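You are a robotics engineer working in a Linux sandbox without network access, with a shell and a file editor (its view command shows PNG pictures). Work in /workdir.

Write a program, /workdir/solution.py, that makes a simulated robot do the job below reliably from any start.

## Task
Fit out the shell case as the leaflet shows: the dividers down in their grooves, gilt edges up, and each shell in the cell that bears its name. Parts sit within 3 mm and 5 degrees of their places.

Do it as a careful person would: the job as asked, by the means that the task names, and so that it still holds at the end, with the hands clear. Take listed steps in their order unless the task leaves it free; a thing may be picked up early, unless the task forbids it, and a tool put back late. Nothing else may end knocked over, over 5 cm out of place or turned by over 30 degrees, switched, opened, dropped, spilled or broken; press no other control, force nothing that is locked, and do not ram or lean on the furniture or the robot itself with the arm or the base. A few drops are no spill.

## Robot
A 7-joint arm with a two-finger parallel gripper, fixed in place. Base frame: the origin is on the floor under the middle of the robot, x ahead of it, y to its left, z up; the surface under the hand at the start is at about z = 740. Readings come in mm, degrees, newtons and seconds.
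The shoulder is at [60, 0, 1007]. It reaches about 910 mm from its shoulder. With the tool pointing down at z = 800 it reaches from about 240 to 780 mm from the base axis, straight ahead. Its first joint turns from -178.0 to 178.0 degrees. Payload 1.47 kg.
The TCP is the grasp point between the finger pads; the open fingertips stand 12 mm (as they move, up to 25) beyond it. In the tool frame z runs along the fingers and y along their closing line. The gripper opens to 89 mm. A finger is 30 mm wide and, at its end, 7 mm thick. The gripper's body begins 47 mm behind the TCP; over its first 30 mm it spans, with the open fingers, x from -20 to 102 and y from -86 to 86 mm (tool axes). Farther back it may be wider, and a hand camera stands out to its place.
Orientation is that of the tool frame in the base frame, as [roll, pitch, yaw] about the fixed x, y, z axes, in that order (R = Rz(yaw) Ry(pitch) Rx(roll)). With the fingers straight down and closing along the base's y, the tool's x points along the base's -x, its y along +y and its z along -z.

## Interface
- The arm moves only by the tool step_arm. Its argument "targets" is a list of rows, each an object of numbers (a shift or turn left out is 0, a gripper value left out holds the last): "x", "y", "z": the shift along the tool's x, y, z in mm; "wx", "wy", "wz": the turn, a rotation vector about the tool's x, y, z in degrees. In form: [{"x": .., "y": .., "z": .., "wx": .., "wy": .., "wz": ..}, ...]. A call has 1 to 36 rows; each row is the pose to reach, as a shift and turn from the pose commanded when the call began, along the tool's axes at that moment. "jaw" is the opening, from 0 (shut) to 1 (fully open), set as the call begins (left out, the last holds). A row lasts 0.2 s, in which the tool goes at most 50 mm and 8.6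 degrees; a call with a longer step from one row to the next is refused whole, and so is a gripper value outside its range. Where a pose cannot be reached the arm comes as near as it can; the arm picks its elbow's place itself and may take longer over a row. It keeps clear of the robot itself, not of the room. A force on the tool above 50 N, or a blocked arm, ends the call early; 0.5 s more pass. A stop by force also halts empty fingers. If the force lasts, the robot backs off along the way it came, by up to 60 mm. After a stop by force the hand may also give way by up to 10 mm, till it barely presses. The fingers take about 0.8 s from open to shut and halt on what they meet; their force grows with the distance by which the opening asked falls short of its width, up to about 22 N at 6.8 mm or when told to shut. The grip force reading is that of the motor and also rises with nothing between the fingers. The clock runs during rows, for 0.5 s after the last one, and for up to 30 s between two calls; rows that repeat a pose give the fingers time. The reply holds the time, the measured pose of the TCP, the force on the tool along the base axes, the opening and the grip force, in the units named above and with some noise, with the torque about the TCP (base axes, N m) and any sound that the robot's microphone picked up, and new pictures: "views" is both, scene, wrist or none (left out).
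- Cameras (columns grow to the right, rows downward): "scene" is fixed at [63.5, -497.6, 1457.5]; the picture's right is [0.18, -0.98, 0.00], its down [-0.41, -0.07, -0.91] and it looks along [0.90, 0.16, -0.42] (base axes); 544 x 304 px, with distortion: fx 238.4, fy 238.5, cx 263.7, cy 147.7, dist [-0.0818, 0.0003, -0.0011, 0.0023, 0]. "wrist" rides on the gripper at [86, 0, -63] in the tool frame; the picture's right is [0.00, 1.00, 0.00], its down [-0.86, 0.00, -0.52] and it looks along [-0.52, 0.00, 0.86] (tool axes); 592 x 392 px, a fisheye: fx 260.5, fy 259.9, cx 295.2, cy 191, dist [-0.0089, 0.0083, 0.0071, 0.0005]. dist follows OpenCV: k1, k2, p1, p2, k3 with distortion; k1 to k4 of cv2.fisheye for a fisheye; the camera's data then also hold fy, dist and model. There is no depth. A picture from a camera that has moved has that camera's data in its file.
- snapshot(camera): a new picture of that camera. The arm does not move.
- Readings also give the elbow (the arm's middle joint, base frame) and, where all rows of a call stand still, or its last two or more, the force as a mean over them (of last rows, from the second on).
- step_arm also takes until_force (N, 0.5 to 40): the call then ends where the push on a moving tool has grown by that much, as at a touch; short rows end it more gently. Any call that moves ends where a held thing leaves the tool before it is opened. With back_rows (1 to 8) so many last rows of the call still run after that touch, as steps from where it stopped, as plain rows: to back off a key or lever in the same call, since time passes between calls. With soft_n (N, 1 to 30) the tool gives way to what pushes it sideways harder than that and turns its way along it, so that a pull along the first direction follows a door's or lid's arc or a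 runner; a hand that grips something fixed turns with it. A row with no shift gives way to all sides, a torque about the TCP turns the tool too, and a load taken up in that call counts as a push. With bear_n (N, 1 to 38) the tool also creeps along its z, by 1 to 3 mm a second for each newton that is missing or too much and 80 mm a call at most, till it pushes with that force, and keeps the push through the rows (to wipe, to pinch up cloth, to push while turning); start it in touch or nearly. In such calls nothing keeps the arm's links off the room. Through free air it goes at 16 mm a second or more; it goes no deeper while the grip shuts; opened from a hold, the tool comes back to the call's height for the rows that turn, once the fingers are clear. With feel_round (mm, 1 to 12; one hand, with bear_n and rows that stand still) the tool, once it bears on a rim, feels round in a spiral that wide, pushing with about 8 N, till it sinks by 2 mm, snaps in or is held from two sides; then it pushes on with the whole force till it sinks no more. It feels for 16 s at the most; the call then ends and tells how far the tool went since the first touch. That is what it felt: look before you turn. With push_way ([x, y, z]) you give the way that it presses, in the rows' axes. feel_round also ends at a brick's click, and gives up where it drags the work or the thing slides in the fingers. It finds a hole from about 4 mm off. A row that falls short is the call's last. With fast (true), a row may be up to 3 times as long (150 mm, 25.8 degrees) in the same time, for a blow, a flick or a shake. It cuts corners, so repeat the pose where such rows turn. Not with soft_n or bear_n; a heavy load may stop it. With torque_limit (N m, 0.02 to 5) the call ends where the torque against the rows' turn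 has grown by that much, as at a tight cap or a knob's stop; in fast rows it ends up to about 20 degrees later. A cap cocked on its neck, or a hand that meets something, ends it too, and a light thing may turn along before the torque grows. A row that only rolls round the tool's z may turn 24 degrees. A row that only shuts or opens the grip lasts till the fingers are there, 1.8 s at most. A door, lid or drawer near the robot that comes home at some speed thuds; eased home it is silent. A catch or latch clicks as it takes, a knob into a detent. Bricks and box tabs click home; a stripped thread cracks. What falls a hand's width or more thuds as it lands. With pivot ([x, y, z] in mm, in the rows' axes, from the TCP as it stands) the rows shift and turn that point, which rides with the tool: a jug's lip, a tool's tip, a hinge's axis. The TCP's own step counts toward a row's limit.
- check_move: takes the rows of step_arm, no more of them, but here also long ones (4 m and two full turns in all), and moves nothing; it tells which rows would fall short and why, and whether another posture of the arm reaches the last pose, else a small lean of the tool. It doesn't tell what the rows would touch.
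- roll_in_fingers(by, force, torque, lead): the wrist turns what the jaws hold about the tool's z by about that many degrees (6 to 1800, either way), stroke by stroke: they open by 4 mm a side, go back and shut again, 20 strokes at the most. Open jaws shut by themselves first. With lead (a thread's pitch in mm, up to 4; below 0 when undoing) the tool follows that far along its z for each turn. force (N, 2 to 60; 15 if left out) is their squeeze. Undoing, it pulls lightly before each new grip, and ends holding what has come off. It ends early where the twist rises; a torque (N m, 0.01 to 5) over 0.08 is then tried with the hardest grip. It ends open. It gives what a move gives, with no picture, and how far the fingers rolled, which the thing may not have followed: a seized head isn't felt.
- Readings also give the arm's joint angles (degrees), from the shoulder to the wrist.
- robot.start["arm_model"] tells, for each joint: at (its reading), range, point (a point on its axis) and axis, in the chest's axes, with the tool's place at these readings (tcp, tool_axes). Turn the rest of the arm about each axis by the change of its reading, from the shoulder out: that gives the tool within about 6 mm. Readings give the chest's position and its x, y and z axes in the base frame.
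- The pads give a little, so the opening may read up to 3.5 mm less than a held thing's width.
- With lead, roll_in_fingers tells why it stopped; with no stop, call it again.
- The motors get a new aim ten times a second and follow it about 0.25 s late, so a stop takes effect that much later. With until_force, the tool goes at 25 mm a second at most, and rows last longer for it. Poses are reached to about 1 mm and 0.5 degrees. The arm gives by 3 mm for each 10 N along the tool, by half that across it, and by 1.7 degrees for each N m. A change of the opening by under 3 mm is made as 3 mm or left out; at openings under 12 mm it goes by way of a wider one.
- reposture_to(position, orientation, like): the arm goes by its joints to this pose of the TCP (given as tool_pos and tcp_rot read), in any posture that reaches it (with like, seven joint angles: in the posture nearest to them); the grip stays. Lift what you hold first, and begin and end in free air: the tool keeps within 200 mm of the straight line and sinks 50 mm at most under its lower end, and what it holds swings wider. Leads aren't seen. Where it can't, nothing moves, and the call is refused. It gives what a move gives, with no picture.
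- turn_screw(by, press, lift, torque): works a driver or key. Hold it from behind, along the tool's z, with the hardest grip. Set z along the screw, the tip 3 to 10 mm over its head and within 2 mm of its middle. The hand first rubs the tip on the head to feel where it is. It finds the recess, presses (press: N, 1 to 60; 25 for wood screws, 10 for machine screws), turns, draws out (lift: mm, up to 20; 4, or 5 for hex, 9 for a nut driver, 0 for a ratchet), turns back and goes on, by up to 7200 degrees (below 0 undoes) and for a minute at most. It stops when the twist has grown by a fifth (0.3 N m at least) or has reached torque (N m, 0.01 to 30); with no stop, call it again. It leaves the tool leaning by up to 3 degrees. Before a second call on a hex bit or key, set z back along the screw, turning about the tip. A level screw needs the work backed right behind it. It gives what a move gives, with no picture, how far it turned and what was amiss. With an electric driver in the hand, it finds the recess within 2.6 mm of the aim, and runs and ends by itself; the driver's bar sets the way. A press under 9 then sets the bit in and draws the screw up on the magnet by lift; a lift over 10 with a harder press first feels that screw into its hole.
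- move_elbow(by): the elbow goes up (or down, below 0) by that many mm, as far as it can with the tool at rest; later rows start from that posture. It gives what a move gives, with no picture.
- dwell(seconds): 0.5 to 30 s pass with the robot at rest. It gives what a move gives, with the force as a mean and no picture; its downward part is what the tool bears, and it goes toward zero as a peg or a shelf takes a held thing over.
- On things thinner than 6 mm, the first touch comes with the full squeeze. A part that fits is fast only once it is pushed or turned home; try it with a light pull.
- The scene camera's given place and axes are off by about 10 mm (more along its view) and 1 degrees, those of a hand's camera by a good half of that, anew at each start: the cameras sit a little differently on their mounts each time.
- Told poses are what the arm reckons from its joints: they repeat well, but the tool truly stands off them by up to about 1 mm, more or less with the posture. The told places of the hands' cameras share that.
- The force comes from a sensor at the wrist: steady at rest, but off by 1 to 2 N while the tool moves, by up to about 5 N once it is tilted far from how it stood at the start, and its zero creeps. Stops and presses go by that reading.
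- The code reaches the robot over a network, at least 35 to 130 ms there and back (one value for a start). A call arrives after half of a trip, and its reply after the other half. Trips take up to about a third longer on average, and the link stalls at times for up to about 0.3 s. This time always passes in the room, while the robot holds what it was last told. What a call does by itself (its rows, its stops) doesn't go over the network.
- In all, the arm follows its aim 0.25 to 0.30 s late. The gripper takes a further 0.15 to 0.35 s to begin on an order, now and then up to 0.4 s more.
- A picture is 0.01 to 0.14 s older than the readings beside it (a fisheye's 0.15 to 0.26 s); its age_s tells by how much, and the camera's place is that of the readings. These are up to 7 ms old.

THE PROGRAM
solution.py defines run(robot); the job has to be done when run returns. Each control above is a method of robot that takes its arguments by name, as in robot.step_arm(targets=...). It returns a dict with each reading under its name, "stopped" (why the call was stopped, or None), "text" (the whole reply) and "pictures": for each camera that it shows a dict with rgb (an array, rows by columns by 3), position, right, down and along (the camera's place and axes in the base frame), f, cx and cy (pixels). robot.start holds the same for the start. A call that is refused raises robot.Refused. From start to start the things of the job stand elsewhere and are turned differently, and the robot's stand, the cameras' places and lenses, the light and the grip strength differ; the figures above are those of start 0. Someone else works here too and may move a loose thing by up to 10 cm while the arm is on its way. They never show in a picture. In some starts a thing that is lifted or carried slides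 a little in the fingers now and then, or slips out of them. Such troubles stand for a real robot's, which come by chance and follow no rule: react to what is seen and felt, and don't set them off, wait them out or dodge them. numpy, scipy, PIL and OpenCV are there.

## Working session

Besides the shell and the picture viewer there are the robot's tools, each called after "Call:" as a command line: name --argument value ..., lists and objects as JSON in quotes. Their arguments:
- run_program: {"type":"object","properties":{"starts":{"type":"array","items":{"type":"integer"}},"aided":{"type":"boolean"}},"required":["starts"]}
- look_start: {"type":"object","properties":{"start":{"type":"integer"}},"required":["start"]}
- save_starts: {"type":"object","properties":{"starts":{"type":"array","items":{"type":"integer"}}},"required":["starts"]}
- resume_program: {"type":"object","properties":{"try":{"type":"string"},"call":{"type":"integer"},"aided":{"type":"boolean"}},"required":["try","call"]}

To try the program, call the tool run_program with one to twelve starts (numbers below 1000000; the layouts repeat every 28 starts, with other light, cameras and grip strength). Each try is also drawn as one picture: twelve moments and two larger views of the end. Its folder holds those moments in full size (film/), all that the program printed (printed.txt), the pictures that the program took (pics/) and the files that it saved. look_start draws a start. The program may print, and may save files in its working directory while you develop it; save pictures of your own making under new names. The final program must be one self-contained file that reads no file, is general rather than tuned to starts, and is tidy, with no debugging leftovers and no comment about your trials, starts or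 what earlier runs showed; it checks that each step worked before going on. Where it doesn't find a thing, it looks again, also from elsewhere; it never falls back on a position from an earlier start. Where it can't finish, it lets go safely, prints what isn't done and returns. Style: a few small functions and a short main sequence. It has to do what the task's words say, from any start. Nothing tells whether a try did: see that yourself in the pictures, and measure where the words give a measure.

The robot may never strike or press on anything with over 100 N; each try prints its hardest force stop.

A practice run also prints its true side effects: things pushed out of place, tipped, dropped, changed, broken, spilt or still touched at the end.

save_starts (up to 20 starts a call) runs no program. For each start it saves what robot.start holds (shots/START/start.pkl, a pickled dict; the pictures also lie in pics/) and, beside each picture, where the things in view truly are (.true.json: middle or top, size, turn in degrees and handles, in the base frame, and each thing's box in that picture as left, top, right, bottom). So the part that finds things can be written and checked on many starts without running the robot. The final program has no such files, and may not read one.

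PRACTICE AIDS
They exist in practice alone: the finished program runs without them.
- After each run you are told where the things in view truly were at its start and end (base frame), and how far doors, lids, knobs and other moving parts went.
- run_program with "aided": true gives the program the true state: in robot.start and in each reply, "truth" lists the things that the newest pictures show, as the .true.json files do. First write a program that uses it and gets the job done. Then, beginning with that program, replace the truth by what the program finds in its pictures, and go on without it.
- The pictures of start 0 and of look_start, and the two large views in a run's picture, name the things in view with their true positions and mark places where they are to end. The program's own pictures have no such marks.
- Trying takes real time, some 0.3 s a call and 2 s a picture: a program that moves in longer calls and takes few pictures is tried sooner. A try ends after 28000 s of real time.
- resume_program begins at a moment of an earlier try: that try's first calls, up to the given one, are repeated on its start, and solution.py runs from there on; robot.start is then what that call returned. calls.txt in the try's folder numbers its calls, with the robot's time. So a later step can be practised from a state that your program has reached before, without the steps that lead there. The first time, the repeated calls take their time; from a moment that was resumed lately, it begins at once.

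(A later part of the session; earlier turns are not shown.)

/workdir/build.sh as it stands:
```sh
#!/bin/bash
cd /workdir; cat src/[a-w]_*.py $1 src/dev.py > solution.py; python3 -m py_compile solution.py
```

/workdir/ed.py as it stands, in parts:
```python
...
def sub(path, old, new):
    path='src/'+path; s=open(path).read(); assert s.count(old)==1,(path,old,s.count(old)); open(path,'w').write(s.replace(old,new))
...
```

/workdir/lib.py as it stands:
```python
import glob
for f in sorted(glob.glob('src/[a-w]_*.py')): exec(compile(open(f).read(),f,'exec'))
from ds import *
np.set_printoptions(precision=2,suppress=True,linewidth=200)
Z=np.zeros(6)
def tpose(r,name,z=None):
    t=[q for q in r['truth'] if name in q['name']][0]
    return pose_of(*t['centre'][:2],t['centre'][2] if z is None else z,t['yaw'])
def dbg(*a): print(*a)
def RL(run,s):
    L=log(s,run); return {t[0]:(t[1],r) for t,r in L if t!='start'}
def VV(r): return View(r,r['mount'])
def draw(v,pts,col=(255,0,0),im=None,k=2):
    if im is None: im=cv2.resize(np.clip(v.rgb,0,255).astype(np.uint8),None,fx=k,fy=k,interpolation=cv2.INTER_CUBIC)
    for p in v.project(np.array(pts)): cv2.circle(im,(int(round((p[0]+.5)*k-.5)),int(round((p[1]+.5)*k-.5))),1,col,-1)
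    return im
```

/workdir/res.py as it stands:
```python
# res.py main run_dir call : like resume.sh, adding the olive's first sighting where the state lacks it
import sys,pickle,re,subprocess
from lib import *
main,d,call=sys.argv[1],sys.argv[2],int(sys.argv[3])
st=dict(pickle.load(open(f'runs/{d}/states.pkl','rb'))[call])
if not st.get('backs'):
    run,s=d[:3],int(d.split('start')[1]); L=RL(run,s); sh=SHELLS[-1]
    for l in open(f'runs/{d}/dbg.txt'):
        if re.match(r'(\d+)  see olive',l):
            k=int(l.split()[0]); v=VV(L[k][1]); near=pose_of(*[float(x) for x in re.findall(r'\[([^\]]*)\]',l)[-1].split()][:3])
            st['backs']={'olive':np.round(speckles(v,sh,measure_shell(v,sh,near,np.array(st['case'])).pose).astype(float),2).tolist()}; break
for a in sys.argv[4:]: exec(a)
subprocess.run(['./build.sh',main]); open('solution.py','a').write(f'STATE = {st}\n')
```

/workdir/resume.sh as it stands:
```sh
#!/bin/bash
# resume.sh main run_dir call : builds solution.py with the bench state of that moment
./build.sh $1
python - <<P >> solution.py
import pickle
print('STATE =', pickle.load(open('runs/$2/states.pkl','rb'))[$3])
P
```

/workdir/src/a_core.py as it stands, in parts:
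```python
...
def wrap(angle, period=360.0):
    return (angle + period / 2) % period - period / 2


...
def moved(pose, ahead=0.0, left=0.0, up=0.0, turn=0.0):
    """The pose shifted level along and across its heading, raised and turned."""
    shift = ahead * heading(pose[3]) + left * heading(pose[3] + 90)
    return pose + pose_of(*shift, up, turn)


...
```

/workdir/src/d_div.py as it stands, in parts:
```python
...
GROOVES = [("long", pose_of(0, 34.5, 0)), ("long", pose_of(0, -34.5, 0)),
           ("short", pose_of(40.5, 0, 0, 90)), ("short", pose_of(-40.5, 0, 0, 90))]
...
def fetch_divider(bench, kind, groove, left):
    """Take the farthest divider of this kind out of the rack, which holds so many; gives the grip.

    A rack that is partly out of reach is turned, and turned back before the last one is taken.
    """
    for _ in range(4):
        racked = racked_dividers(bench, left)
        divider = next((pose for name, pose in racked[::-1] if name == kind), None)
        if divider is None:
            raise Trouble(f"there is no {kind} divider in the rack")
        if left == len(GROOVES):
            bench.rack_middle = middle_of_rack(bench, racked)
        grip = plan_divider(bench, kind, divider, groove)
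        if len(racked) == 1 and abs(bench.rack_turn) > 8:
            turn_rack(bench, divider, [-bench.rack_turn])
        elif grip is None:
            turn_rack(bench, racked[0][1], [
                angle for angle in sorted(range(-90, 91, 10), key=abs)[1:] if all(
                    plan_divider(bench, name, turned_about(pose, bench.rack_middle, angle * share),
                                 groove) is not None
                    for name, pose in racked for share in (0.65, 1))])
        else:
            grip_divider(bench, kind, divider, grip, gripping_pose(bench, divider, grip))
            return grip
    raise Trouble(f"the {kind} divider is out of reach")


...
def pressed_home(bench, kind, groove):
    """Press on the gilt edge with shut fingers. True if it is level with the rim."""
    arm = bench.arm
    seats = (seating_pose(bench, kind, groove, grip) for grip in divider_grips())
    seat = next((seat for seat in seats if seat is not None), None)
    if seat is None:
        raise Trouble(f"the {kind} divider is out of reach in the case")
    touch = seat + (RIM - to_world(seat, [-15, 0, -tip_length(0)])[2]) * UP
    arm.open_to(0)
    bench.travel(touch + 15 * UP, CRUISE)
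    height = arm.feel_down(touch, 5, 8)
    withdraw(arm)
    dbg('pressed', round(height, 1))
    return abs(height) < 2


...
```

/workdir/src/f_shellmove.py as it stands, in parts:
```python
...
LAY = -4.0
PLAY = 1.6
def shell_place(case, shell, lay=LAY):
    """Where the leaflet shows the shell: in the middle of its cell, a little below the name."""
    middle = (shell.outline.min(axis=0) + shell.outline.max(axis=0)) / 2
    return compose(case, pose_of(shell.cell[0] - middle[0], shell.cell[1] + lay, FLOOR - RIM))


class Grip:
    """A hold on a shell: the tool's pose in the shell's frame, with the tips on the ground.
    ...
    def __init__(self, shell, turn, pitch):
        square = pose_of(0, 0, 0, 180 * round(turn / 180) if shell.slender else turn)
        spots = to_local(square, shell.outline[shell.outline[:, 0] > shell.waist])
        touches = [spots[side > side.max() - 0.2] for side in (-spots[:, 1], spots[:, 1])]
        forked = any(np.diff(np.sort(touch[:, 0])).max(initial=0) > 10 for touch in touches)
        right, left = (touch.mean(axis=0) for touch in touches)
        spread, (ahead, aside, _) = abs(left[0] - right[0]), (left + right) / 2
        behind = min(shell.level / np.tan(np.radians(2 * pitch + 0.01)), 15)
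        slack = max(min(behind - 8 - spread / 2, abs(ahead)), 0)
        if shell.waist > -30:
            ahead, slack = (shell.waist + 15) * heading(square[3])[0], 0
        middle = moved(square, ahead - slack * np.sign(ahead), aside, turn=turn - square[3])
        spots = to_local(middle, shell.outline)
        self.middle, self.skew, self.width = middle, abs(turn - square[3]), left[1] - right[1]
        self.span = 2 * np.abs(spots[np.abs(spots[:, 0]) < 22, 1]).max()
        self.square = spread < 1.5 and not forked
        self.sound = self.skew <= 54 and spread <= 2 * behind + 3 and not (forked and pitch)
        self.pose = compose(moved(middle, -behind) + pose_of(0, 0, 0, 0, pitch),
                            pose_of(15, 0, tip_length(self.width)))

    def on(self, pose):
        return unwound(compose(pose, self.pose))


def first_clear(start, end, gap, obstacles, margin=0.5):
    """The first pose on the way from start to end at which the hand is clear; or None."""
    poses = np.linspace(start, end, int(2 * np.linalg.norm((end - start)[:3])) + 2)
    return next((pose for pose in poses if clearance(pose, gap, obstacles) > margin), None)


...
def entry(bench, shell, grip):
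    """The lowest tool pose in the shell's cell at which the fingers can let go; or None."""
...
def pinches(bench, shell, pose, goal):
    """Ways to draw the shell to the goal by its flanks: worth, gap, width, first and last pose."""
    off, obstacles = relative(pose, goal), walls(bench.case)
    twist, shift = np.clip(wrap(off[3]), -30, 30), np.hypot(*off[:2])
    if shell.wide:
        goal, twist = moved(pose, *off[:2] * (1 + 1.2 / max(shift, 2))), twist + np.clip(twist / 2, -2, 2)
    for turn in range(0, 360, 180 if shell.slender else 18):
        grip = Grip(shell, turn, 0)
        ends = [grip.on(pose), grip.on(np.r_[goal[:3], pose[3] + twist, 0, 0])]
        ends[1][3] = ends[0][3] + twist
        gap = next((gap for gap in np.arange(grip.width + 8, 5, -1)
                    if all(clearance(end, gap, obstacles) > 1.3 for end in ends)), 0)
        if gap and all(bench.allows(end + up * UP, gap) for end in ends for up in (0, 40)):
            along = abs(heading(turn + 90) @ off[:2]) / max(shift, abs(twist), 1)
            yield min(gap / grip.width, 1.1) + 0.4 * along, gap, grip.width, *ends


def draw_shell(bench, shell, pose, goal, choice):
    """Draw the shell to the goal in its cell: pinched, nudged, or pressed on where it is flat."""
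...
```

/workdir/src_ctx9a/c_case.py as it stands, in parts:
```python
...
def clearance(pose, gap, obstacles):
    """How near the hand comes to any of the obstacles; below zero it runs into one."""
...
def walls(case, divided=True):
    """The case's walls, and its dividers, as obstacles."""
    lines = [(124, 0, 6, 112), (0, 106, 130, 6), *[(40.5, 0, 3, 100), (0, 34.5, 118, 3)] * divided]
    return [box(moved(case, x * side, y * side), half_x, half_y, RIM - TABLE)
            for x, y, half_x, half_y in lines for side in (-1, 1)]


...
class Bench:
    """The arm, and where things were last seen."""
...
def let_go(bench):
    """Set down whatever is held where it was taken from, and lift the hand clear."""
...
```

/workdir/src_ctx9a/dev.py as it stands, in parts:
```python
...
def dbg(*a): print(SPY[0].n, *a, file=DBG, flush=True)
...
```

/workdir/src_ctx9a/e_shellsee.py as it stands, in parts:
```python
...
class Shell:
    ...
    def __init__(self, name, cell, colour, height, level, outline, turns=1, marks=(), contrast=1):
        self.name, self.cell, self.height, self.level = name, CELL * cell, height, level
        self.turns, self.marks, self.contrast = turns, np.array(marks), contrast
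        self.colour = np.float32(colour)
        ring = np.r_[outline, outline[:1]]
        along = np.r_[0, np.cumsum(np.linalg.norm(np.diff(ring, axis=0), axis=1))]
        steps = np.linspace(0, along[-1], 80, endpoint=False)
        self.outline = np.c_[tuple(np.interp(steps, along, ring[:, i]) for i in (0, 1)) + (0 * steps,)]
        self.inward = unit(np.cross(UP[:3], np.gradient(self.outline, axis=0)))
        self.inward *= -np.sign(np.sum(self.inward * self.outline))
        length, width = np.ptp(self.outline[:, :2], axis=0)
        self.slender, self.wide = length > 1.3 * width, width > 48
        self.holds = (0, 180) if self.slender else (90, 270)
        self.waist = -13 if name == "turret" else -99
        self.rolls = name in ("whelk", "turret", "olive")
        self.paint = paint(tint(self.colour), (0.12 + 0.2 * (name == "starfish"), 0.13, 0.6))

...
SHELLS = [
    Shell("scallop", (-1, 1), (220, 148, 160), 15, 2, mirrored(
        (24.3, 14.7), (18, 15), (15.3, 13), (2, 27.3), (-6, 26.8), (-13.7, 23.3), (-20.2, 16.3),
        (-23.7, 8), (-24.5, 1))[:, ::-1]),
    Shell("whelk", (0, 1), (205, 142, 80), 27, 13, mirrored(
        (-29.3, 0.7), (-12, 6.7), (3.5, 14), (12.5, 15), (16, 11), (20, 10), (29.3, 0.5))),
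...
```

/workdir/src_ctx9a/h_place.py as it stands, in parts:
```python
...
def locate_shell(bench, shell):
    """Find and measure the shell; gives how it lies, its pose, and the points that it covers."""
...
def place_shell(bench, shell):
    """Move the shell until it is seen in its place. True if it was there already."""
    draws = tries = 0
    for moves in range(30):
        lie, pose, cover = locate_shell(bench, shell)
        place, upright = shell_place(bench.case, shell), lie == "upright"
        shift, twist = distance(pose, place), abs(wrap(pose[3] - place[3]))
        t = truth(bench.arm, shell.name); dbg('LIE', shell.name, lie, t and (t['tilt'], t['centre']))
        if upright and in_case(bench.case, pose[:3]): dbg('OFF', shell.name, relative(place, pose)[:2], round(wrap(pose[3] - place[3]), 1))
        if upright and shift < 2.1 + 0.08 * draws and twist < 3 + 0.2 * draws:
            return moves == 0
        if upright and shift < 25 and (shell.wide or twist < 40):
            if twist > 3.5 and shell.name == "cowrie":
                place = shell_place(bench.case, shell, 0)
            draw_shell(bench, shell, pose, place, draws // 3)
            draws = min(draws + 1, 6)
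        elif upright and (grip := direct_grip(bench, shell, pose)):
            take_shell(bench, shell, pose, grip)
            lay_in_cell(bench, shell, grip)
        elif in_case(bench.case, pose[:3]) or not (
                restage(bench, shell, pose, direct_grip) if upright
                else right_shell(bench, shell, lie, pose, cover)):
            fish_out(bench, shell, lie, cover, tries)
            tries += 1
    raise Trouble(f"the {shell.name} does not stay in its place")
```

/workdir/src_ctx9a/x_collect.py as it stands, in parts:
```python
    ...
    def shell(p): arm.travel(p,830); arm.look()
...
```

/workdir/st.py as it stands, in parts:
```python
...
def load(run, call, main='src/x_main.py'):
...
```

```bash
cd /workdir && cat > t.py <<'E'
from ed import *
sub('d_div.py','''        if left == len(GROOVES):
            bench.rack_middle = middle_of_rack(bench, racked)
''','''        if bench.rack_middle is None or len(racked) == len(GROOVES):
            bench.rack_middle = bench.rack
''')
sub('d_div.py','''    return abs(height) < 2
''','''    return -4.5 < height < 2
''')
sub('e_shellsee.py','''        self.holds = (0, 180) if self.slender else (90, 270)
''','''        self.facet = 5.7 * (name == "whelk")
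        self.holds = np.array((0, 180) if self.slender else (90, 270)) + self.facet
''')
sub('f_shellmove.py','''180 * round(turn / 180) if shell.slender else turn)''','''180 * round(turn / 180) + shell.facet if shell.slender else turn)''')
sub('f_shellmove.py','''    for turn in range(0, 360, 180 if shell.slender else 18):
''','''    for turn in shell.holds if shell.slender else range(0, 360, 18):
''')
sub('f_shellmove.py','''if all(clearance(end, gap, obstacles) > 1.3 for end in ends)), 0)''','''if all(clearance(end, gap, obstacles) > margin for end in ends)), 0)''')
sub('f_shellmove.py','''    twist, shift = np.clip(wrap(off[3]), -30, 30), np.hypot(*off[:2])
''','''    twist, shift = np.clip(wrap(off[3]), -30, 30), np.hypot(*off[:2])
    margin = 0.5 if shell.rolls else 1.3
''')
sub('h_place.py','''            if twist > 3.5 and shell.name == "cowrie":
                place = shell_place(bench.case, shell, 0)
            draw_shell(bench, shell, pose, place, draws // 3)
''','''            lay = {"whelk": -2.3, "cowrie": 0 if twist > 3.5 else LAY}.get(shell.name, LAY)
            draw_shell(bench, shell, pose, shell_place(bench.case, shell, lay), draws // 3)
''')
E
python t.py; grep -n "wrap(grip.pose\[3\], 180)" src/*.py; cat > t.py <<'E'
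from st import *
G,b=load('039_start312',378); globals().update(G)
sh=S['whelk']
for turn in list(sh.holds)+[0,18,342]:
    g=Grip(sh,turn,0); print(turn,g.width,g.span,g.skew,g.sound,g.pose, entry(b,sh,g) is not None)
g=Grip(sh,sh.holds[0],0); t=entry(b,sh,g); p=g.on(shell_place(b.case,sh)); print(first_clear(p,t,27.2+PLAY,walls(b.case),.1)-p)
g=Grip(sh,sh.holds[1],0); t=entry(b,sh,g); p=g.on(shell_place(b.case,sh)); print(first_clear(p,t,27.2+PLAY,walls(b.case),.1)-p)
for off in (0.5,1.3,2.4,4):
  for tw in (-6,0,6):
    pose=moved(shell_place(b.case,sh),1,off,turn=tw); print(off,tw,[(round(w[1],1),round(w[2],1)) for w in pinches(b,sh,pose,shell_place(b.case,sh,-2.3))])
E
python t.py
```

```text
src/f_shellmove.py:176:            square = moved(goal, turn=wrap(grip.pose[3], 180) * shell.slender)
5.7 29.555864548963427 29.65208960195304 0.0 True [ 3.5 -0.8 25.   5.7 -0.   0. ] False
185.7 29.555864548963427 29.652089601953037 0.0 True [  3.5  -0.8  25.  185.7  -0.    0. ] False
0 29.555864548963427 31.60008749877479 5.7 True [ 3.5 -0.8 25.   0.  -0.   0. ] True
18 29.555864548963427 32.29486558196679 12.3 True [ 3.5 -0.8 25.  18.  -0.   0. ] False
342 29.55586454896343 35.63023494454993 23.69999999999999 True [  3.5  -0.8  25.  342.   -0.    0. ] FalseTraceback (most recent call last):
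  File "/workdir/t.py", line 6, in <module>
    g=Grip(sh,sh.holds[0],0); t=entry(b,sh,g); p=g.on(shell_place(b.case,sh)); print(first_clear(p,t,27.2+PLAY,walls(b.case),.1)-p)
                                                                                     ~~~~~~~~~~~^^^^^^^^^^^^^^^^^^^^^^^^^^^^^^^^
  File "sol", line 1189, in first_clear
TypeError: unsupported operand type(s) for -: 'NoneType' and 'float'
```

```bash
cd /workdir && sed -i 's/self.facet = 5.7 \*/self.facet = -5.7 */' src/e_shellsee.py && sed -i 's/square = moved(goal, turn=wrap(grip.pose\[3\], 180) \* shell.slender)/square = moved(goal, turn=wrap(grip.pose[3] - shell.facet, 180) * shell.slender)/' src/f_shellmove.py && python t.py
```

```text
-5.7 29.793703970818694 29.87016440045316 0.0 True [ 4.   0.9 25.  -5.7 -0.   0. ] True
174.3 29.79370397081869 29.870164400453163 0.0 True [  4.    0.9  25.  174.3  -0.    0. ] True
0 29.793703970818694 31.426655680331507 5.7 True [ 4.   0.9 25.   0.  -0.   0. ] True
18 29.793703970818694 35.11785752990282 23.7 True [ 4.   0.9 25.  18.  -0.   0. ] True
342 29.793703970818697 32.09223201857241 12.300000000000011 True [  4.    0.9  25.  342.   -0.    0. ] True
[ 1. -0.  0.  0.  0.  0.]
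[ 1. -0.  0.  0.  0.  0.]
0.5 -6 [(np.float64(25.8), np.float64(29.8)), (np.float64(25.8), np.float64(29.8))]
0.5 0 [(np.float64(27.8), np.float64(29.8)), (np.float64(27.8), np.float64(29.8))]
0.5 6 [(np.float64(29.8), np.float64(29.8)), (np.float64(29.8), np.float64(29.8))]
1.3 -6 [(np.float64(26.8), np.float64(29.8)), (np.float64(26.8), np.float64(29.8))]
1.3 0 [(np.float64(28.8), np.float64(29.8)), (np.float64(28.8), np.float64(29.8))]
1.3 6 [(np.float64(29.8), np.float64(29.8)), (np.float64(29.8), np.float64(29.8))]
2.4 -6 [(np.float64(29.8), np.float64(29.8)), (np.float64(29.8), np.float64(29.8))]
2.4 0 [(np.float64(29.8), np.float64(29.8)), (np.float64(29.8), np.float64(29.8))]
2.4 6 [(np.float64(29.8), np.float64(29.8)), (np.float64(29.8), np.float64(29.8))]
4 -6 [(np.float64(29.8), np.float64(29.8)), (np.float64(29.8), np.float64(29.8))]
4 0 [(np.float64(29.8), np.float64(29.8)), (np.float64(29.8), np.float64(29.8))]
4 6 [(np.float64(29.8), np.float64(29.8)), (np.float64(29.8), np.float64(29.8))]
```

```bash
cd /workdir && cat > src/x_exp.py <<'E'

def run(robot):
    bench = Bench(robot); arm = bench.arm
    S = {s.name.split()[0]: s for s in SHELLS}
    for name, twist in (('whelk', 9), ('whelk', -9), ('whelk', 6), ('whelk', -6), ('olive', 12), ('turret', -9), ('cowrie', 9), ('cowrie', -9), ('whelk', 15)):
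        shell = S[name]
        lie, pose, cover = locate_shell(bench, shell)
        dbg('PERTURB', name, twist)
        draw_shell(bench, shell, pose, moved(shell_place(bench.case, shell, -0.5), 1, turn=twist), 0)
        try: place_shell(bench, shell)
        except Trouble as e: dbg('TROUBLE', e); let_go(bench)
E
python res.py src/x_exp.py 039_start313 706
```

```text
(no output)
```

Call:
resume_program --try "039_start313" --call 706 --aided true

```text
start 313: the program ran to its end; ended at 1753 s after 344 calls; force stops 0; side effects: none; picture: runs/040_start313/film.png
truly, at the start (base frame, mm): shell case middle [495.0, 272.0, 757.0], turned -180.0 degrees; long divider middle [440.0, 593.0, 760.0], turned -3.0 degrees; long divider middle [437.0, 545.0, 760.0], turned -3.0 degrees; short divider middle [435.0, 498.0, 760.0], turned -3.0 degrees; short divider middle [432.0, 450.0, 760.0], turned -3.0 degrees; small scallop shell middle [470.0, -87.0, 747.0], turned -52.0 degrees; small whelk shell middle [678.0, 197.0, 753.0], turned -118.0 degrees; small cockle shell middle [643.0, 48.0, 750.0], turned 84.0 degrees; small cowrie shell middle [383.0, 10.0, 750.0], turned -73.0 degrees; small red starfish middle [750.0, -18.0, 747.0], turned 170.0 degrees; small moon snail shell middle [555.0, 23.0, 750.0], turned 80.0 degrees; small turret shell middle [703.0, 98.0, 749.0], turned 86.0 degrees; small urchin shell middle [566.0, -166.0, 751.0], turned 41.0 degrees; small olive shell middle [441.0, 87.0, 750.0], turned -111.0 degrees
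truly, at the end (base frame, mm): shell case middle [494.0, 273.0, 757.0], turned -180.0 degrees; long divider middle [495.0, 239.0, 760.0], turned -180.0 degrees; long divider middle [494.0, 308.0, 760.0], turned 0.0 degrees; short divider middle [454.0, 273.0, 760.0], turned 90.0 degrees; short divider middle [535.0, 273.0, 760.0], turned 90.0 degrees; small scallop shell middle [575.0, 209.0, 753.0], turned 179.0 degrees; small whelk shell middle [494.0, 206.0, 759.0], turned 180.0 degrees; small cockle shell middle [413.0, 208.0, 756.0], turned 179.0 degrees; small cowrie shell middle [575.0, 276.0, 756.0], turned -178.0 degrees; small red starfish middle [494.0, 276.0, 753.0], turned 180.0 degrees; small moon snail shell middle [414.0, 277.0, 756.0], turned 180.0 degrees; small turret shell middle [577.0, 346.0, 755.0], turned 180.0 degrees; small urchin shell middle [494.0, 345.0, 757.0], turned 180.0 degrees; small olive shell middle [414.0, 346.0, 756.0], turned -179.0 degrees; divider block middle [436.0, 521.0, 747.0], turned -3.0 degrees
```

```bash
cd /workdir && grep -v -E " see | LIE .* upright" runs/040_start313/dbg.txt | cut -c1-130
```

```text
7 PERTURB whelk 9
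13   draw turn -6 gap 28.8 29.8 h -0.4 [-0.1 -0.1  0.3] 28.8 1
23 OFF whelk [0.5 3. ] 8.9
29   draw turn -6 gap 29.8 29.8 h -0.4 [0.4 0.  0.1] 30.1 1
39 OFF whelk [-0.   1.5] 0.5
46 PERTURB whelk -9
52   draw turn -6 gap 29.8 29.8 h -0.3 [-0.2 -0.4  0.1] 30.1 1
61 OFF whelk [1.2 3.6] -8.7
66   draw turn -6 gap 29.8 29.8 h -0.4 [-0.1 -0.5  0.8] 30.1 1
76 OFF whelk [-0.7  1.5] 2.1
83 PERTURB whelk 6
89   draw turn -6 gap 29.8 29.8 h -0.4 [-0.5  0.2  0.3] 29.5 1
99 OFF whelk [1.2 3.1] 6.7
105   draw turn -6 gap 29.8 29.8 h -0.4 [-0.8 -0.2  2.2] 30.1 1
115 OFF whelk [-0.4  2.2] 0.4
121   draw turn -6 gap 29.8 29.8 h -0.4 [-0.6 -0.2  0.3] 29.5 1
131 OFF whelk [-0.3  2.2] 0.2
138 PERTURB whelk -6
144   draw turn -6 gap 30.8 29.8 h -0.6 [0.2 0.  0.2] 30.8 1
155 OFF whelk [1.2 3.6] -7.2
160   draw turn -6 gap 29.8 29.8 h -0.4 [-0.4  0.1  0.5] 30.4 1
170 OFF whelk [0.1 1.8] -0.4
177 PERTURB olive 12
182   draw turn 0 gap 25.8 21.8 h -0.6 [ 0.  -0.2 -0.1] 25.9 1
192 OFF olive [1.  3.8] 12.1
198   draw turn 0 gap 24.8 21.8 h -0.5 [0.4 0.2 0.2] 24.8 1
207 OFF olive [-1.1 -0.1] 0.2
214 PERTURB turret -9
220   draw turn 0 gap 23.4 17.4 h -0.5 [ 0.  -0.1  0.6] 23.2 1
229 OFF turret [0.1 3.7] -8.5
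234   draw turn 0 gap 24.4 17.4 h -0.3 [-0.4 -0.1  0. ] 24.8 1
244 OFF turret [-0.5  0. ] -0.4
249 PERTURB cowrie 9
254   draw turn 0 gap 26.4 30.4 h 9.5 [ 0.3 -0.5  0.3] 26.8 0
263 OFF cowrie [1.3 3.4] 0.6
267   draw turn -180 gap 24.4 30.4 h 11.4 [-0.1 -0.4  0.6] 25.2 0
275 OFF cowrie [1.  1.4] 1.0
280 PERTURB cowrie -9
285   draw turn 0 gap 27.4 30.4 h 8.4 [ 0.3 -0.1  0.8] 28.1 0
294 OFF cowrie [1.6 3.7] 0.6
299   draw turn 0 gap 24.4 30.4 h 11.5 [ 0.  -0.1  0.4] 24.8 0
309 OFF cowrie [1.3 1.1] 2.2
316 PERTURB whelk 15
321   draw turn 174 gap 27.8 29.8 h 0.0 [ 0.  -0.7  0.3] 28.1 1
330 OFF whelk [1.3 2.7] 19.3
335   draw turn 174 gap 28.8 29.8 h -0.1 [-0.4 -0.1  0.3] 28.8 1
344 OFF whelk [-0.1  1.9] -0.3
```

```bash
cd /workdir && ./build.sh src/x_main.py
```

```text
(no output)
```

Call:
run_program --starts '[317,320,321,322,323,324,325,326,327,328,329,330]'

```text
start 317: the program ran to its end; ended at 942 s after 603 calls; force stops 0; side effects: none; picture: runs/041_start317/film.png
truly, at the start (base frame, mm): shell case middle [541.0, 297.0, 757.0], turned -97.0 degrees; long divider middle [505.0, 659.0, 760.0], turned 4.0 degrees; long divider middle [508.0, 611.0, 760.0], turned 4.0 degrees; short divider middle [512.0, 563.0, 760.0], turned 4.0 degrees; short divider middle [515.0, 515.0, 760.0], turned 4.0 degrees; small scallop shell middle [728.0, 305.0, 747.0], turned -166.0 degrees; small whelk shell middle [326.0, -125.0, 753.0], turned 5.0 degrees; small cockle shell middle [536.0, -38.0, 750.0], turned 157.0 degrees; small cowrie shell middle [721.0, -121.0, 750.0], turned 121.0 degrees; small red starfish middle [455.0, 8.0, 747.0], turned -106.0 degrees; small moon snail shell middle [727.0, 145.0, 750.0], turned 61.0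 degrees; small urchin shell middle [553.0, 105.0, 751.0], turned 61.0 degrees; small olive shell middle [622.0, -92.0, 750.0], turned 26.0 degrees
truly, at the end (base frame, mm): shell case middle [541.0, 298.0, 757.0], turned -97.0 degrees; long divider middle [575.0, 293.0, 760.0], turned 83.0 degrees; long divider middle [507.0, 302.0, 760.0], turned 83.0 degrees; short divider middle [536.0, 258.0, 760.0], turned -7.0 degrees; short divider middle [546.0, 337.0, 760.0], turned -7.0 degrees; small scallop shell middle [615.0, 369.0, 753.0], turned -98.0 degrees; small whelk shell middle [606.0, 290.0, 759.0], turned -98.0 degrees; small cockle shell middle [595.0, 209.0, 756.0], turned -98.0 degrees; small cowrie shell middle [547.0, 378.0, 756.0], turned -96.0 degrees; small red starfish middle [539.0, 298.0, 753.0], turned -96.0 degrees; small moon snail shell middle [526.0, 218.0, 756.0], turned -96.0 degrees; small turret shell middle [479.0, 387.0, 755.0], turned -97.0 degrees; small urchin shell middle [469.0, 306.0, 757.0], turned -97.0 degrees; small olive shell middle [459.0, 225.0, 756.0], turned -98.0 degrees; shell case leaflet middle [909.0, 312.0, 873.0], turned -89.0 degrees; divider block middle [510.0, 587.0, 747.0], turned 4.0 degrees
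The case is fitted out.

start 320: the program ran to its end; ended at 1281 s after 814 calls; force stops 0; side effects: none; picture: runs/041_start320/film.png
truly, at the start (base frame, mm): shell case middle [516.0, 120.0, 757.0], turned -101.0 degrees; long divider middle [509.0, 491.0, 760.0], turned -19.0 degrees; long divider middle [494.0, 445.0, 760.0], turned -19.0 degrees; short divider middle [478.0, 400.0, 760.0], turned -19.0 degrees; short divider middle [463.0, 355.0, 760.0], turned -19.0 degrees; small scallop shell middle [689.0, -206.0, 747.0], turned 5.0 degrees; small whelk shell middle [685.0, -118.0, 753.0], turned 67.0 degrees; small cockle shell middle [729.0, 197.0, 750.0], turned -122.0 degrees; small cowrie shell middle [512.0, -206.0, 750.0], turned -150.0 degrees; small red starfish middle [270.0, -81.0, 747.0], turned -163.0 degrees; small moon snail shell middle [715.0, 27.0, 750.0], turned 154.0 degrees; small turret shell middle [366.0, -239.0, 749.0], turned -156.0 degrees; small urchin shell middle [484.0, -117.0, 751.0], turned 105.0 degrees; small olive shell middle [591.0, -120.0, 750.0], turned -97.0 degrees
truly, at the end (base frame, mm): shell case middle [516.0, 119.0, 757.0], turned -101.0 degrees; long divider middle [549.0, 113.0, 760.0], turned 79.0 degrees; long divider middle [482.0, 126.0, 760.0], turned 79.0 degrees; short divider middle [508.0, 80.0, 760.0], turned -11.0 degrees; short divider middle [524.0, 160.0, 760.0], turned 169.0 degrees; small scallop shell middle [594.0, 187.0, 753.0], turned -102.0 degrees; small whelk shell middle [581.0, 107.0, 759.0], turned -100.0 degrees; small cockle shell middle [565.0, 27.0, 756.0], turned -102.0 degrees; small cowrie shell middle [526.0, 200.0, 756.0],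 turned -101.0 degrees; small red starfish middle [512.0, 121.0, 753.0], turned -101.0 degrees; small moon snail shell middle [496.0, 40.0, 756.0], turned -101.0 degrees; small turret shell middle [459.0, 214.0, 755.0], turned -103.0 degrees; small urchin shell middle [444.0, 133.0, 757.0], turned -101.0 degrees; small olive shell middle [429.0, 53.0, 756.0], turned -101.0 degrees; divider block middle [486.0, 423.0, 747.0], turned -19.0 degrees; shell case leaflet middle [905.0, 167.0, 873.0], turned -93.0 degrees
The case is fitted out.

start 321: the program ran to its end; ended at 1033 s after 648 calls; force stops 0; side effects: none; picture: runs/041_start321/film.png
truly, at the start (base frame, mm): shell case middle [463.0, 261.0, 757.0], turned 180.0 degrees; long divider middle [483.0, 593.0, 760.0], turned 26.0 degrees; long divider middle [504.0, 550.0, 760.0], turned 26.0 degrees; short divider middle [525.0, 507.0, 760.0], turned 26.0 degrees; short divider middle [547.0, 464.0, 760.0], turned 26.0 degrees; small scallop shell middle [730.0, -56.0, 747.0], turned -25.0 degrees; small whelk shell middle [702.0, 372.0, 753.0], turned -48.0 degrees; small cockle shell middle [647.0, -150.0, 750.0], turned 111.0 degrees; small cowrie shell middle [395.0, 54.0, 750.0], turned 9.0 degrees; small red starfish middle [614.0, 47.0, 747.0], turned -92.0 degrees; small moon snail shell middle [735.0, 91.0, 750.0], turned 23.0 degrees; small turret shell middle [515.0, -78.0, 749.0], turned -161.0 degrees; small urchin shell middle [502.0, -152.0, 751.0], turned 68.0 degrees; small olive shell middle [529.0, 31.0, 750.0], turned -123.0 degrees; divider block middle [515.0, 528.0, 747.0], turned 26.0 degrees
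truly, at the end (base frame, mm): shell case middle [462.0, 261.0, 757.0], turned 180.0 degrees; long divider middle [462.0, 227.0, 760.0], turned 179.0 degrees; long divider middle [463.0, 296.0, 760.0], turned 0.0 degrees; short divider middle [422.0, 262.0, 760.0], turned 90.0 degrees; short divider middle [503.0, 261.0, 760.0], turned 90.0 degrees; small scallop shell middle [542.0, 196.0, 753.0], turned 179.0 degrees; small whelk shell middle [462.0, 196.0, 759.0], turned 180.0 degrees; small cockle shell middle [381.0, 198.0, 756.0], turned 179.0 degrees; small cowrie shell middle [543.0, 264.0, 756.0], turned 179.0 degrees; small red starfish middle [462.0, 264.0, 753.0], turned 180.0 degrees; small moon snail shell middle [382.0, 267.0, 756.0], turned 179.0 degrees; small turret shell middle [542.0, 335.0, 755.0], turned -180.0 degrees; small urchin shell middle [463.0, 335.0, 757.0], turned 180.0 degrees; small olive shell middle [381.0, 335.0, 756.0], turned 180.0 degrees; divider block middle [515.0, 528.0, 747.0], turned 26.0 degrees
The case is fitted out.

start 322: the program ran to its end; ended at 1074 s after 682 calls; force stops 0; side effects: none; picture: runs/041_start322/film.png
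truly, at the start (base frame, mm): shell case middle [546.0, 155.0, 757.0], turned -94.0 degrees; long divider middle [474.0, 495.0, 760.0], turned 28.0 degrees; long divider middle [496.0, 453.0, 760.0], turned 28.0 degrees; short divider middle [519.0, 410.0, 760.0], turned 28.0 degrees; short divider middle [541.0, 368.0, 760.0], turned 28.0 degrees; small scallop shell middle [339.0, -148.0, 747.0], turned 105.0 degrees; small whelk shell middle [636.0, -44.0, 753.0], turned -100.0 degrees; small cockle shell middle [351.0, -9.0, 750.0], turned -146.0 degrees; small cowrie shell middle [501.0, -216.0, 750.0], turned 82.0 degrees; small red starfish middle [822.0, -128.0, 747.0], turned 60.0 degrees; small moon snail shell middle [612.0, -265.0, 750.0], turned 78.0 degrees; small turret shell middle [537.0, -115.0, 749.0], turned -56.0 degrees; small urchin shell middle [425.0, -28.0, 751.0], turned 3.0 degrees; small olive shell middle [658.0, -186.0, 750.0], turned -23.0 degrees
truly, at the end (base frame, mm): shell case middle [546.0, 154.0, 757.0], turned -94.0 degrees; long divider middle [580.0, 152.0, 760.0], turned 86.0 degrees; long divider middle [511.0, 157.0, 760.0], turned 86.0 degrees; short divider middle [542.0, 114.0, 760.0], turned -4.0 degrees; short divider middle [549.0, 195.0, 760.0], turned 176.0 degrees; small scallop shell middle [617.0, 231.0, 753.0], turned -93.0 degrees; small whelk shell middle [612.0, 149.0, 759.0], turned -94.0 degrees; small cockle shell middle [605.0, 68.0, 756.0], turned -94.0 degrees; small cowrie shell middle [548.0, 234.0, 756.0], turned -98.0 degrees; small red starfish middle [542.0, 156.0, 753.0], turned -95.0 degrees; small moon snail shell middle [535.0, 74.0, 756.0], turned -95.0 degrees; small turret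 shell middle [478.0, 240.0, 755.0], turned -94.0 degrees; small urchin shell middle [473.0, 159.0, 757.0], turned -94.0 degrees; small olive shell middle [466.0, 79.0, 756.0], turned -95.0 degrees; divider block middle [507.0, 432.0, 747.0], turned 28.0 degrees; shell case leaflet middle [846.0, 175.0, 873.0], turned -84.0 degrees
The case is fitted out.

start 323: the program ran to its end; ended at 978 s after 607 calls; force stops 0; side effects: none; picture: runs/041_start323/film.png
truly, at the start (base frame, mm): shell case middle [567.0, -1.0, 757.0], turned -84.0 degrees; long divider middle [588.0, 369.0, 760.0], turned 18.0 degrees; long divider middle [603.0, 323.0, 760.0], turned 18.0 degrees; short divider middle [618.0, 278.0, 760.0], turned 18.0 degrees; short divider middle [633.0, 232.0, 760.0], turned 18.0 degrees; small scallop shell middle [480.0, -447.0, 747.0], turned -18.0 degrees; small whelk shell middle [571.0, -219.0, 753.0], turned 49.0 degrees; small cockle shell middle [394.0, -111.0, 750.0], turned 109.0 degrees; small cowrie shell middle [721.0, -431.0, 750.0], turned -16.0 degrees; small red starfish middle [664.0, -258.0, 747.0], turned 163.0 degrees; small moon snail shell middle [787.0, -332.0, 750.0], turned -173.0 degrees; small turret shell middle [772.0, -237.0, 749.0], turned -22.0 degrees; small urchin shell middle [363.0, -218.0, 751.0], turned -117.0 degrees; small olive shell middle [800.0, -110.0, 750.0], turned 15.0 degrees
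truly, at the end (base frame, mm): shell case middle [566.0, -1.0, 757.0], turned -84.0 degrees; long divider middle [600.0, 3.0, 760.0], turned -84.0 degrees; long divider middle [532.0, -4.0, 760.0], turned -84.0 degrees; short divider middle [570.0, -41.0, 760.0], turned 6.0 degrees; short divider middle [561.0, 40.0, 760.0], turned 6.0 degrees; small scallop shell middle [621.0, 86.0, 753.0], turned -83.0 degrees; small whelk shell middle [632.0, 5.0, 759.0], turned -84.0 degrees; small cockle shell middle [639.0, -75.0, 756.0], turned -85.0 degrees; small cowrie shell middle [554.0, 79.0, 756.0], turned -83.0 degrees; small red starfish middle [562.0, 0.0, 753.0], turned -84.0 degrees; small moon snail shell middle [569.0, -83.0, 756.0], turned -85.0 degrees; small turret shell middle [485.0, 73.0, 755.0], turned -84.0 degrees; small urchin shell middle [494.0, -7.0, 757.0], turned -84.0 degrees; small olive shell middle [501.0, -90.0, 756.0], turned -85.0 degrees; divider block middle [611.0, 300.0, 747.0], turned 18.0 degrees; shell case leaflet middle [955.0, -2.0, 873.0], turned -89.0 degrees
The case is fitted out.

start 324: the program ran to its end; ended at 915 s after 593 calls; force stops 0; side effects: none; picture: runs/041_start324/film.png
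truly, at the start (base frame, mm): shell case middle [605.0, 150.0, 757.0], turned -90.0 degrees; long divider middle [557.0, 509.0, 760.0], turned -18.0 degrees; long divider middle [543.0, 464.0, 760.0], turned -18.0 degrees; short divider middle [528.0, 418.0, 760.0], turned -18.0 degrees; short divider middle [514.0, 372.0, 760.0], turned -18.0 degrees; small scallop shell middle [519.0, -127.0, 747.0], turned 41.0 degrees; small whelk shell middle [810.0, -62.0, 753.0], turned 150.0 degrees; small cockle shell middle [394.0, 170.0, 750.0], turned -138.0 degrees; small cowrie shell middle [806.0, -145.0, 750.0], turned -35.0 degrees; small red starfish middle [608.0, -106.0, 747.0], turned 56.0 degrees; small moon snail shell middle [565.0, -238.0, 750.0], turned -115.0 degrees; small turret shell middle [732.0, -63.0, 749.0], turned -98.0 degrees; small urchin shell middle [707.0, -207.0, 751.0], turned -55.0 degrees; small olive shell middle [635.0, -243.0, 750.0], turned 13.0 degrees
truly, at the end (base frame, mm): shell case middle [604.0, 150.0, 757.0], turned -90.0 degrees; long divider middle [638.0, 150.0, 760.0], turned 90.0 degrees; long divider middle [569.0, 150.0, 760.0], turned 90.0 degrees; short divider middle [604.0, 109.0, 760.0], turned 0.0 degrees; short divider middle [604.0, 190.0, 760.0], turned 0.0 degrees; small scallop shell middle [670.0, 230.0, 753.0], turned -89.0 degrees; small whelk shell middle [670.0, 150.0, 759.0], turned -90.0 degrees; small cockle shell middle [670.0, 69.0, 756.0], turned -90.0 degrees; small cowrie shell middle [601.0, 231.0, 756.0], turned -88.0 degrees; small red starfish middle [602.0, 150.0, 753.0], turned -88.0 degrees; small moon snail shell middle [601.0, 69.0, 756.0], turned -91.0 degrees; small turret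 shell middle [531.0, 232.0, 755.0], turned -90.0 degrees; small urchin shell middle [531.0, 149.0, 757.0], turned -91.0 degrees; small olive shell middle [531.0, 68.0, 756.0], turned -90.0 degrees; shell case leaflet middle [907.0, 210.0, 873.0], turned -97.0 degrees; divider block middle [536.0, 441.0, 747.0], turned -18.0 degrees
The case is fitted out.

start 325: the program ran to its end; ended at 989 s after 661 calls; force stops 0; side effects: none; picture: runs/041_start325/film.png
truly, at the start (base frame, mm): shell case middle [560.0, 146.0, 757.0], turned -88.0 degrees; long divider middle [505.0, 494.0, 760.0], turned 26.0 degrees; long divider middle [526.0, 451.0, 760.0], turned 26.0 degrees; short divider middle [547.0, 408.0, 760.0], turned 26.0 degrees; short divider middle [568.0, 365.0, 760.0], turned 26.0 degrees; small scallop shell middle [275.0, 98.0, 747.0], turned -64.0 degrees; small whelk shell middle [739.0, 207.0, 753.0], turned 81.0 degrees; small cockle shell middle [435.0, -242.0, 750.0], turned -145.0 degrees; small cowrie shell middle [625.0, -126.0, 750.0], turned 67.0 degrees; small red starfish middle [741.0, -56.0, 747.0], turned 154.0 degrees; small moon snail shell middle [746.0, 39.0, 750.0], turned 72.0 degrees; small turret shell middle [465.0, -75.0, 749.0], turned -144.0 degrees; small urchin shell middle [543.0, -49.0, 751.0], turned -37.0 degrees; small olive shell middle [263.0, -44.0, 750.0], turned 80.0 degrees; divider block middle [537.0, 429.0, 747.0], turned 26.0 degrees
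truly, at the end (base frame, mm): shell case middle [556.0, 145.0, 757.0], turned -89.0 degrees; long divider middle [590.0, 146.0, 760.0], turned 91.0 degrees; long divider middle [521.0, 144.0, 760.0], turned 91.0 degrees; short divider middle [557.0, 105.0, 760.0], turned 1.0 degrees; short divider middle [555.0, 186.0, 760.0], turned 1.0 degrees; small scallop shell middle [620.0, 228.0, 753.0], turned -87.0 degrees; small whelk shell middle [622.0, 147.0, 759.0], turned -89.0 degrees; small cockle shell middle [623.0, 64.0, 756.0], turned -90.0 degrees; small cowrie shell middle [550.0, 225.0, 756.0], turned -88.0 degrees; small red starfish middle [551.0, 144.0, 753.0], turned -89.0 degrees; small moon snail shell middle [554.0, 63.0, 756.0], turned -89.0 degrees; small turret shell middle [481.0, 224.0, 755.0], turned -89.0 degrees; small urchin shell middle [483.0, 143.0, 757.0], turned -89.0 degrees; small olive shell middle [484.0, 61.0, 756.0], turned -89.0 degrees; divider block middle [537.0, 429.0, 747.0], turned 26.0 degrees; shell case leaflet middle [904.0, 107.0, 873.0], turned -88.0 degrees
The case is fitted out.

start 326: the program ran to its end; ended at 993 s after 656 calls; force stops 0; side effects: none; picture: runs/041_start326/film.png
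truly, at the start (base frame, mm): shell case middle [549.0, 257.0, 757.0], turned -92.0 degrees; long divider middle [542.0, 615.0, 760.0], turned -12.0 degrees; long divider middle [532.0, 568.0, 760.0], turned -12.0 degrees; short divider middle [522.0, 521.0, 760.0], turned -12.0 degrees; short divider middle [512.0, 475.0, 760.0], turned -12.0 degrees; small scallop shell middle [430.0, -102.0, 747.0], turned -86.0 degrees; small whelk shell middle [765.0, -154.0, 753.0], turned -57.0 degrees; small cockle shell middle [368.0, 187.0, 750.0], turned -175.0 degrees; small cowrie shell middle [361.0, -53.0, 750.0], turned 174.0 degrees; small red starfish middle [593.0, 14.0, 747.0], turned 52.0 degrees; small moon snail shell middle [707.0, -49.0, 750.0], turned 84.0 degrees; small turret shell middle [420.0, 84.0, 749.0], turned 164.0 degrees; small urchin shell middle [716.0, 128.0, 751.0], turned -61.0 degrees; small olive shell middle [585.0, -61.0, 750.0], turned -173.0 degrees
truly, at the end (base frame, mm): shell case middle [548.0, 257.0, 757.0], turned -92.0 degrees; long divider middle [582.0, 256.0, 760.0], turned 88.0 degrees; long divider middle [513.0, 259.0, 760.0], turned 88.0 degrees; short divider middle [547.0, 217.0, 760.0], turned -2.0 degrees; short divider middle [550.0, 297.0, 760.0], turned -2.0 degrees; small scallop shell middle [617.0, 335.0, 753.0], turned -92.0 degrees; small whelk shell middle [614.0, 255.0, 759.0], turned -92.0 degrees; small cockle shell middle [611.0, 174.0, 756.0], turned -93.0 degrees; small cowrie shell middle [548.0, 338.0, 756.0], turned -91.0 degrees; small red starfish middle [545.0, 259.0, 753.0], turned -90.0 degrees; small moon snail shell middle [540.0, 177.0, 756.0], turned -92.0 degrees; small turret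 shell middle [479.0, 340.0, 755.0], turned -91.0 degrees; small urchin shell middle [476.0, 259.0, 757.0], turned -91.0 degrees; small olive shell middle [473.0, 179.0, 756.0], turned -92.0 degrees; shell case leaflet middle [867.0, 275.0, 873.0], turned -92.0 degrees; divider block middle [527.0, 545.0, 747.0], turned -12.0 degrees
The case is fitted out.

start 327: the program ran to its end; ended at 1028 s after 671 calls; force stops 0; side effects: none; picture: runs/041_start327/film.png
truly, at the start (base frame, mm): shell case middle [555.0, 200.0, 757.0], turned -90.0 degrees; long divider middle [524.0, 535.0, 760.0], turned 33.0 degrees; long divider middle [550.0, 495.0, 760.0], turned 33.0 degrees; short divider middle [577.0, 455.0, 760.0], turned 33.0 degrees; short divider middle [603.0, 415.0, 760.0], turned 33.0 degrees; small scallop shell middle [571.0, -144.0, 747.0], turned -34.0 degrees; small whelk shell middle [708.0, -226.0, 753.0], turned -29.0 degrees; small cockle shell middle [507.0, 21.0, 750.0], turned 40.0 degrees; small cowrie shell middle [437.0, -139.0, 750.0], turned 78.0 degrees; small red starfish middle [647.0, -30.0, 747.0], turned -93.0 degrees; small moon snail shell middle [787.0, -61.0, 750.0], turned -71.0 degrees; small turret shell middle [557.0, -246.0, 749.0], turned -146.0 degrees; small urchin shell middle [720.0, 172.0, 751.0], turned 139.0 degrees; small olive shell middle [315.0, 39.0, 750.0], turned -64.0 degrees
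truly, at the end (base frame, mm): shell case middle [554.0, 199.0, 757.0], turned -90.0 degrees; long divider middle [588.0, 200.0, 760.0], turned 90.0 degrees; long divider middle [519.0, 199.0, 760.0], turned 90.0 degrees; short divider middle [554.0, 159.0, 760.0], turned 0.0 degrees; short divider middle [554.0, 240.0, 760.0], turned 0.0 degrees; small scallop shell middle [620.0, 281.0, 753.0], turned -88.0 degrees; small whelk shell middle [620.0, 199.0, 759.0], turned -89.0 degrees; small cockle shell middle [619.0, 118.0, 756.0], turned -91.0 degrees; small cowrie shell middle [551.0, 280.0, 756.0], turned -89.0 degrees; small red starfish middle [552.0, 199.0, 753.0], turned -90.0 degrees; small moon snail shell middle [550.0, 119.0, 756.0], turned -90.0 degrees; small turret shell middle [481.0, 282.0, 755.0], turned -90.0 degrees; small urchin shell middle [481.0, 199.0, 757.0], turned -90.0 degrees; small olive shell middle [481.0, 118.0, 756.0], turned -90.0 degrees; divider block middle [564.0, 475.0, 747.0], turned 33.0 degrees; shell case leaflet middle [894.0, 195.0, 873.0], turned -91.0 degrees
The case is fitted out.

start 328: the program ran to its end; ended at 1101 s after 707 calls; force stops 0; side effects: none; picture: runs/041_start328/film.png
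truly, at the start (base frame, mm): shell case middle [575.0, 300.0, 757.0], turned -97.0 degrees; long divider middle [526.0, 664.0, 760.0], turned -19.0 degrees; long divider middle [510.0, 619.0, 760.0], turned -19.0 degrees; short divider middle [494.0, 573.0, 760.0], turned -19.0 degrees; short divider middle [479.0, 528.0, 760.0], turned -19.0 degrees; small scallop shell middle [494.0, -23.0, 747.0], turned -94.0 degrees; small whelk shell middle [623.0, 90.0, 753.0], turned 152.0 degrees; small cockle shell middle [392.0, 23.0, 750.0], turned 46.0 degrees; small cowrie shell middle [360.0, -69.0, 750.0], turned -147.0 degrees; small red starfish middle [472.0, -111.0, 747.0], turned -134.0 degrees; small moon snail shell middle [771.0, 7.0, 750.0], turned -154.0 degrees; small turret shell middle [483.0, 96.0, 749.0], turned 43.0 degrees; small urchin shell middle [744.0, 183.0, 751.0], turned -162.0 degrees; small olive shell middle [788.0, -108.0, 750.0], turned 21.0 degrees
truly, at the end (base frame, mm): shell case middle [574.0, 301.0, 757.0], turned -97.0 degrees; long divider middle [608.0, 296.0, 760.0], turned 83.0 degrees; long divider middle [540.0, 305.0, 760.0], turned 83.0 degrees; short divider middle [569.0, 261.0, 760.0], turned -7.0 degrees; short divider middle [579.0, 341.0, 760.0], turned -7.0 degrees; small scallop shell middle [648.0, 372.0, 753.0], turned -95.0 degrees; small whelk shell middle [640.0, 293.0, 759.0], turned -97.0 degrees; small cockle shell middle [629.0, 212.0, 756.0], turned -98.0 degrees; small cowrie shell middle [580.0, 381.0, 756.0], turned -97.0 degrees; small red starfish middle [572.0, 301.0, 753.0], turned -97.0 degrees; small moon snail shell middle [561.0, 222.0, 756.0], turned -99.0 degrees; small turret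 shell middle [513.0, 392.0, 755.0], turned -97.0 degrees; small urchin shell middle [503.0, 310.0, 757.0], turned -97.0 degrees; small olive shell middle [492.0, 230.0, 756.0], turned -96.0 degrees; shell case leaflet middle [900.0, 282.0, 873.0], turned -94.0 degrees; divider block middle [507.0, 591.0, 747.0], turned -19.0 degrees
The case is fitted out.

start 329: the program ran to its end; ended at 915 s after 557 calls; force stops 0; side effects: none; picture: runs/041_start329/film.png
truly, at the start (base frame, mm): shell case middle [547.0, 320.0, 757.0], turned 175.0 degrees; long divider middle [529.0, 658.0, 760.0], turned 13.0 degrees; long divider middle [540.0, 611.0, 760.0], turned 13.0 degrees; short divider middle [551.0, 564.0, 760.0], turned 13.0 degrees; short divider middle [562.0, 517.0, 760.0], turned 13.0 degrees; small scallop shell middle [393.0, -13.0, 747.0], turned -152.0 degrees; small whelk shell middle [453.0, 145.0, 753.0], turned -85.0 degrees; small cockle shell middle [450.0, -103.0, 750.0], turned -169.0 degrees; small cowrie shell middle [599.0, -96.0, 750.0], turned -89.0 degrees; small red starfish middle [597.0, -16.0, 747.0], turned -109.0 degrees; small moon snail shell middle [705.0, -115.0, 750.0], turned 156.0 degrees; small turret shell middle [526.0, 87.0, 749.0], turned -16.0 degrees; small urchin shell middle [655.0, 132.0, 751.0], turned 112.0 degrees; small olive shell middle [346.0, 200.0, 750.0], turned 42.0 degrees
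truly, at the end (base frame, mm): shell case middle [547.0, 321.0, 757.0], turned 175.0 degrees; long divider middle [544.0, 286.0, 760.0], turned -5.0 degrees; long divider middle [550.0, 355.0, 760.0], turned -5.0 degrees; short divider middle [507.0, 324.0, 760.0], turned 85.0 degrees; short divider middle [587.0, 317.0, 760.0], turned 85.0 degrees; small scallop shell middle [622.0, 249.0, 753.0], turned 177.0 degrees; small whelk shell middle [540.0, 255.0, 759.0], turned 175.0 degrees; small cockle shell middle [460.0, 263.0, 756.0], turned 174.0 degrees; small cowrie shell middle [628.0, 316.0, 756.0], turned 175.0 degrees; small red starfish middle [548.0, 325.0, 753.0], turned 175.0 degrees; small moon snail shell middle [466.0, 333.0, 756.0], turned 174.0 degrees; small turret shell middle [636.0, 386.0, 755.0], turned 175.0 degrees; small urchin shell middle [554.0, 394.0, 757.0], turned 175.0 degrees; small olive shell middle [473.0, 401.0, 756.0], turned 175.0 degrees; divider block middle [546.0, 588.0, 747.0], turned 13.0 degrees; shell case leaflet middle [871.0, 173.0, 873.0], turned -93.0 degrees
The case is fitted out.

start 330: the program ran to its end; ended at 965 s after 643 calls; force stops 0; side effects: none; picture: runs/041_start330/film.png
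truly, at the start (base frame, mm): shell case middle [474.0, 49.0, 757.0], turned -175.0 degrees; long divider middle [657.0, 387.0, 760.0], turned -8.0 degrees; long divider middle [651.0, 339.0, 760.0], turned -8.0 degrees; short divider middle [644.0, 291.0, 760.0], turned -8.0 degrees; short divider middle [637.0, 244.0, 760.0], turned -8.0 degrees; small scallop shell middle [717.0, -127.0, 747.0], turned -114.0 degrees; small whelk shell middle [718.0, -356.0, 753.0], turned -85.0 degrees; small cockle shell middle [539.0, -398.0, 750.0], turned 59.0 degrees; small cowrie shell middle [634.0, -147.0, 750.0], turned -94.0 degrees; small red starfish middle [776.0, -247.0, 747.0], turned 103.0 degrees; small moon snail shell middle [548.0, -141.0, 750.0], turned -107.0 degrees; small turret shell middle [556.0, -289.0, 749.0], turned 78.0 degrees; small urchin shell middle [668.0, 75.0, 751.0], turned 140.0 degrees; small olive shell middle [399.0, -257.0, 750.0], turned 159.0 degrees
truly, at the end (base frame, mm): shell case middle [472.0, 50.0, 757.0], turned -175.0 degrees; long divider middle [475.0, 16.0, 760.0], turned 5.0 degrees; long divider middle [469.0, 85.0, 760.0], turned 5.0 degrees; short divider middle [432.0, 47.0, 760.0], turned 95.0 degrees; short divider middle [512.0, 54.0, 760.0], turned 95.0 degrees; small scallop shell middle [559.0, -9.0, 753.0], turned -174.0 degrees; small whelk shell middle [478.0, -16.0, 759.0], turned -174.0 degrees; small cockle shell middle [396.0, -21.0, 756.0], turned -175.0 degrees; small cowrie shell middle [552.0, 60.0, 756.0], turned -174.0 degrees; small red starfish middle [472.0, 54.0, 753.0], turned -175.0 degrees; small moon snail shell middle [391.0, 47.0, 756.0], turned -176.0 degrees; small turret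 shell middle [546.0, 129.0, 755.0], turned -174.0 degrees; small urchin shell middle [465.0, 123.0, 757.0], turned -175.0 degrees; small olive shell middle [385.0, 116.0, 756.0], turned -174.0 degrees; divider block middle [647.0, 315.0, 747.0], turned -8.0 degrees; shell case leaflet middle [898.0, 157.0, 873.0], turned -91.0 degrees
The case is fitted out.
```

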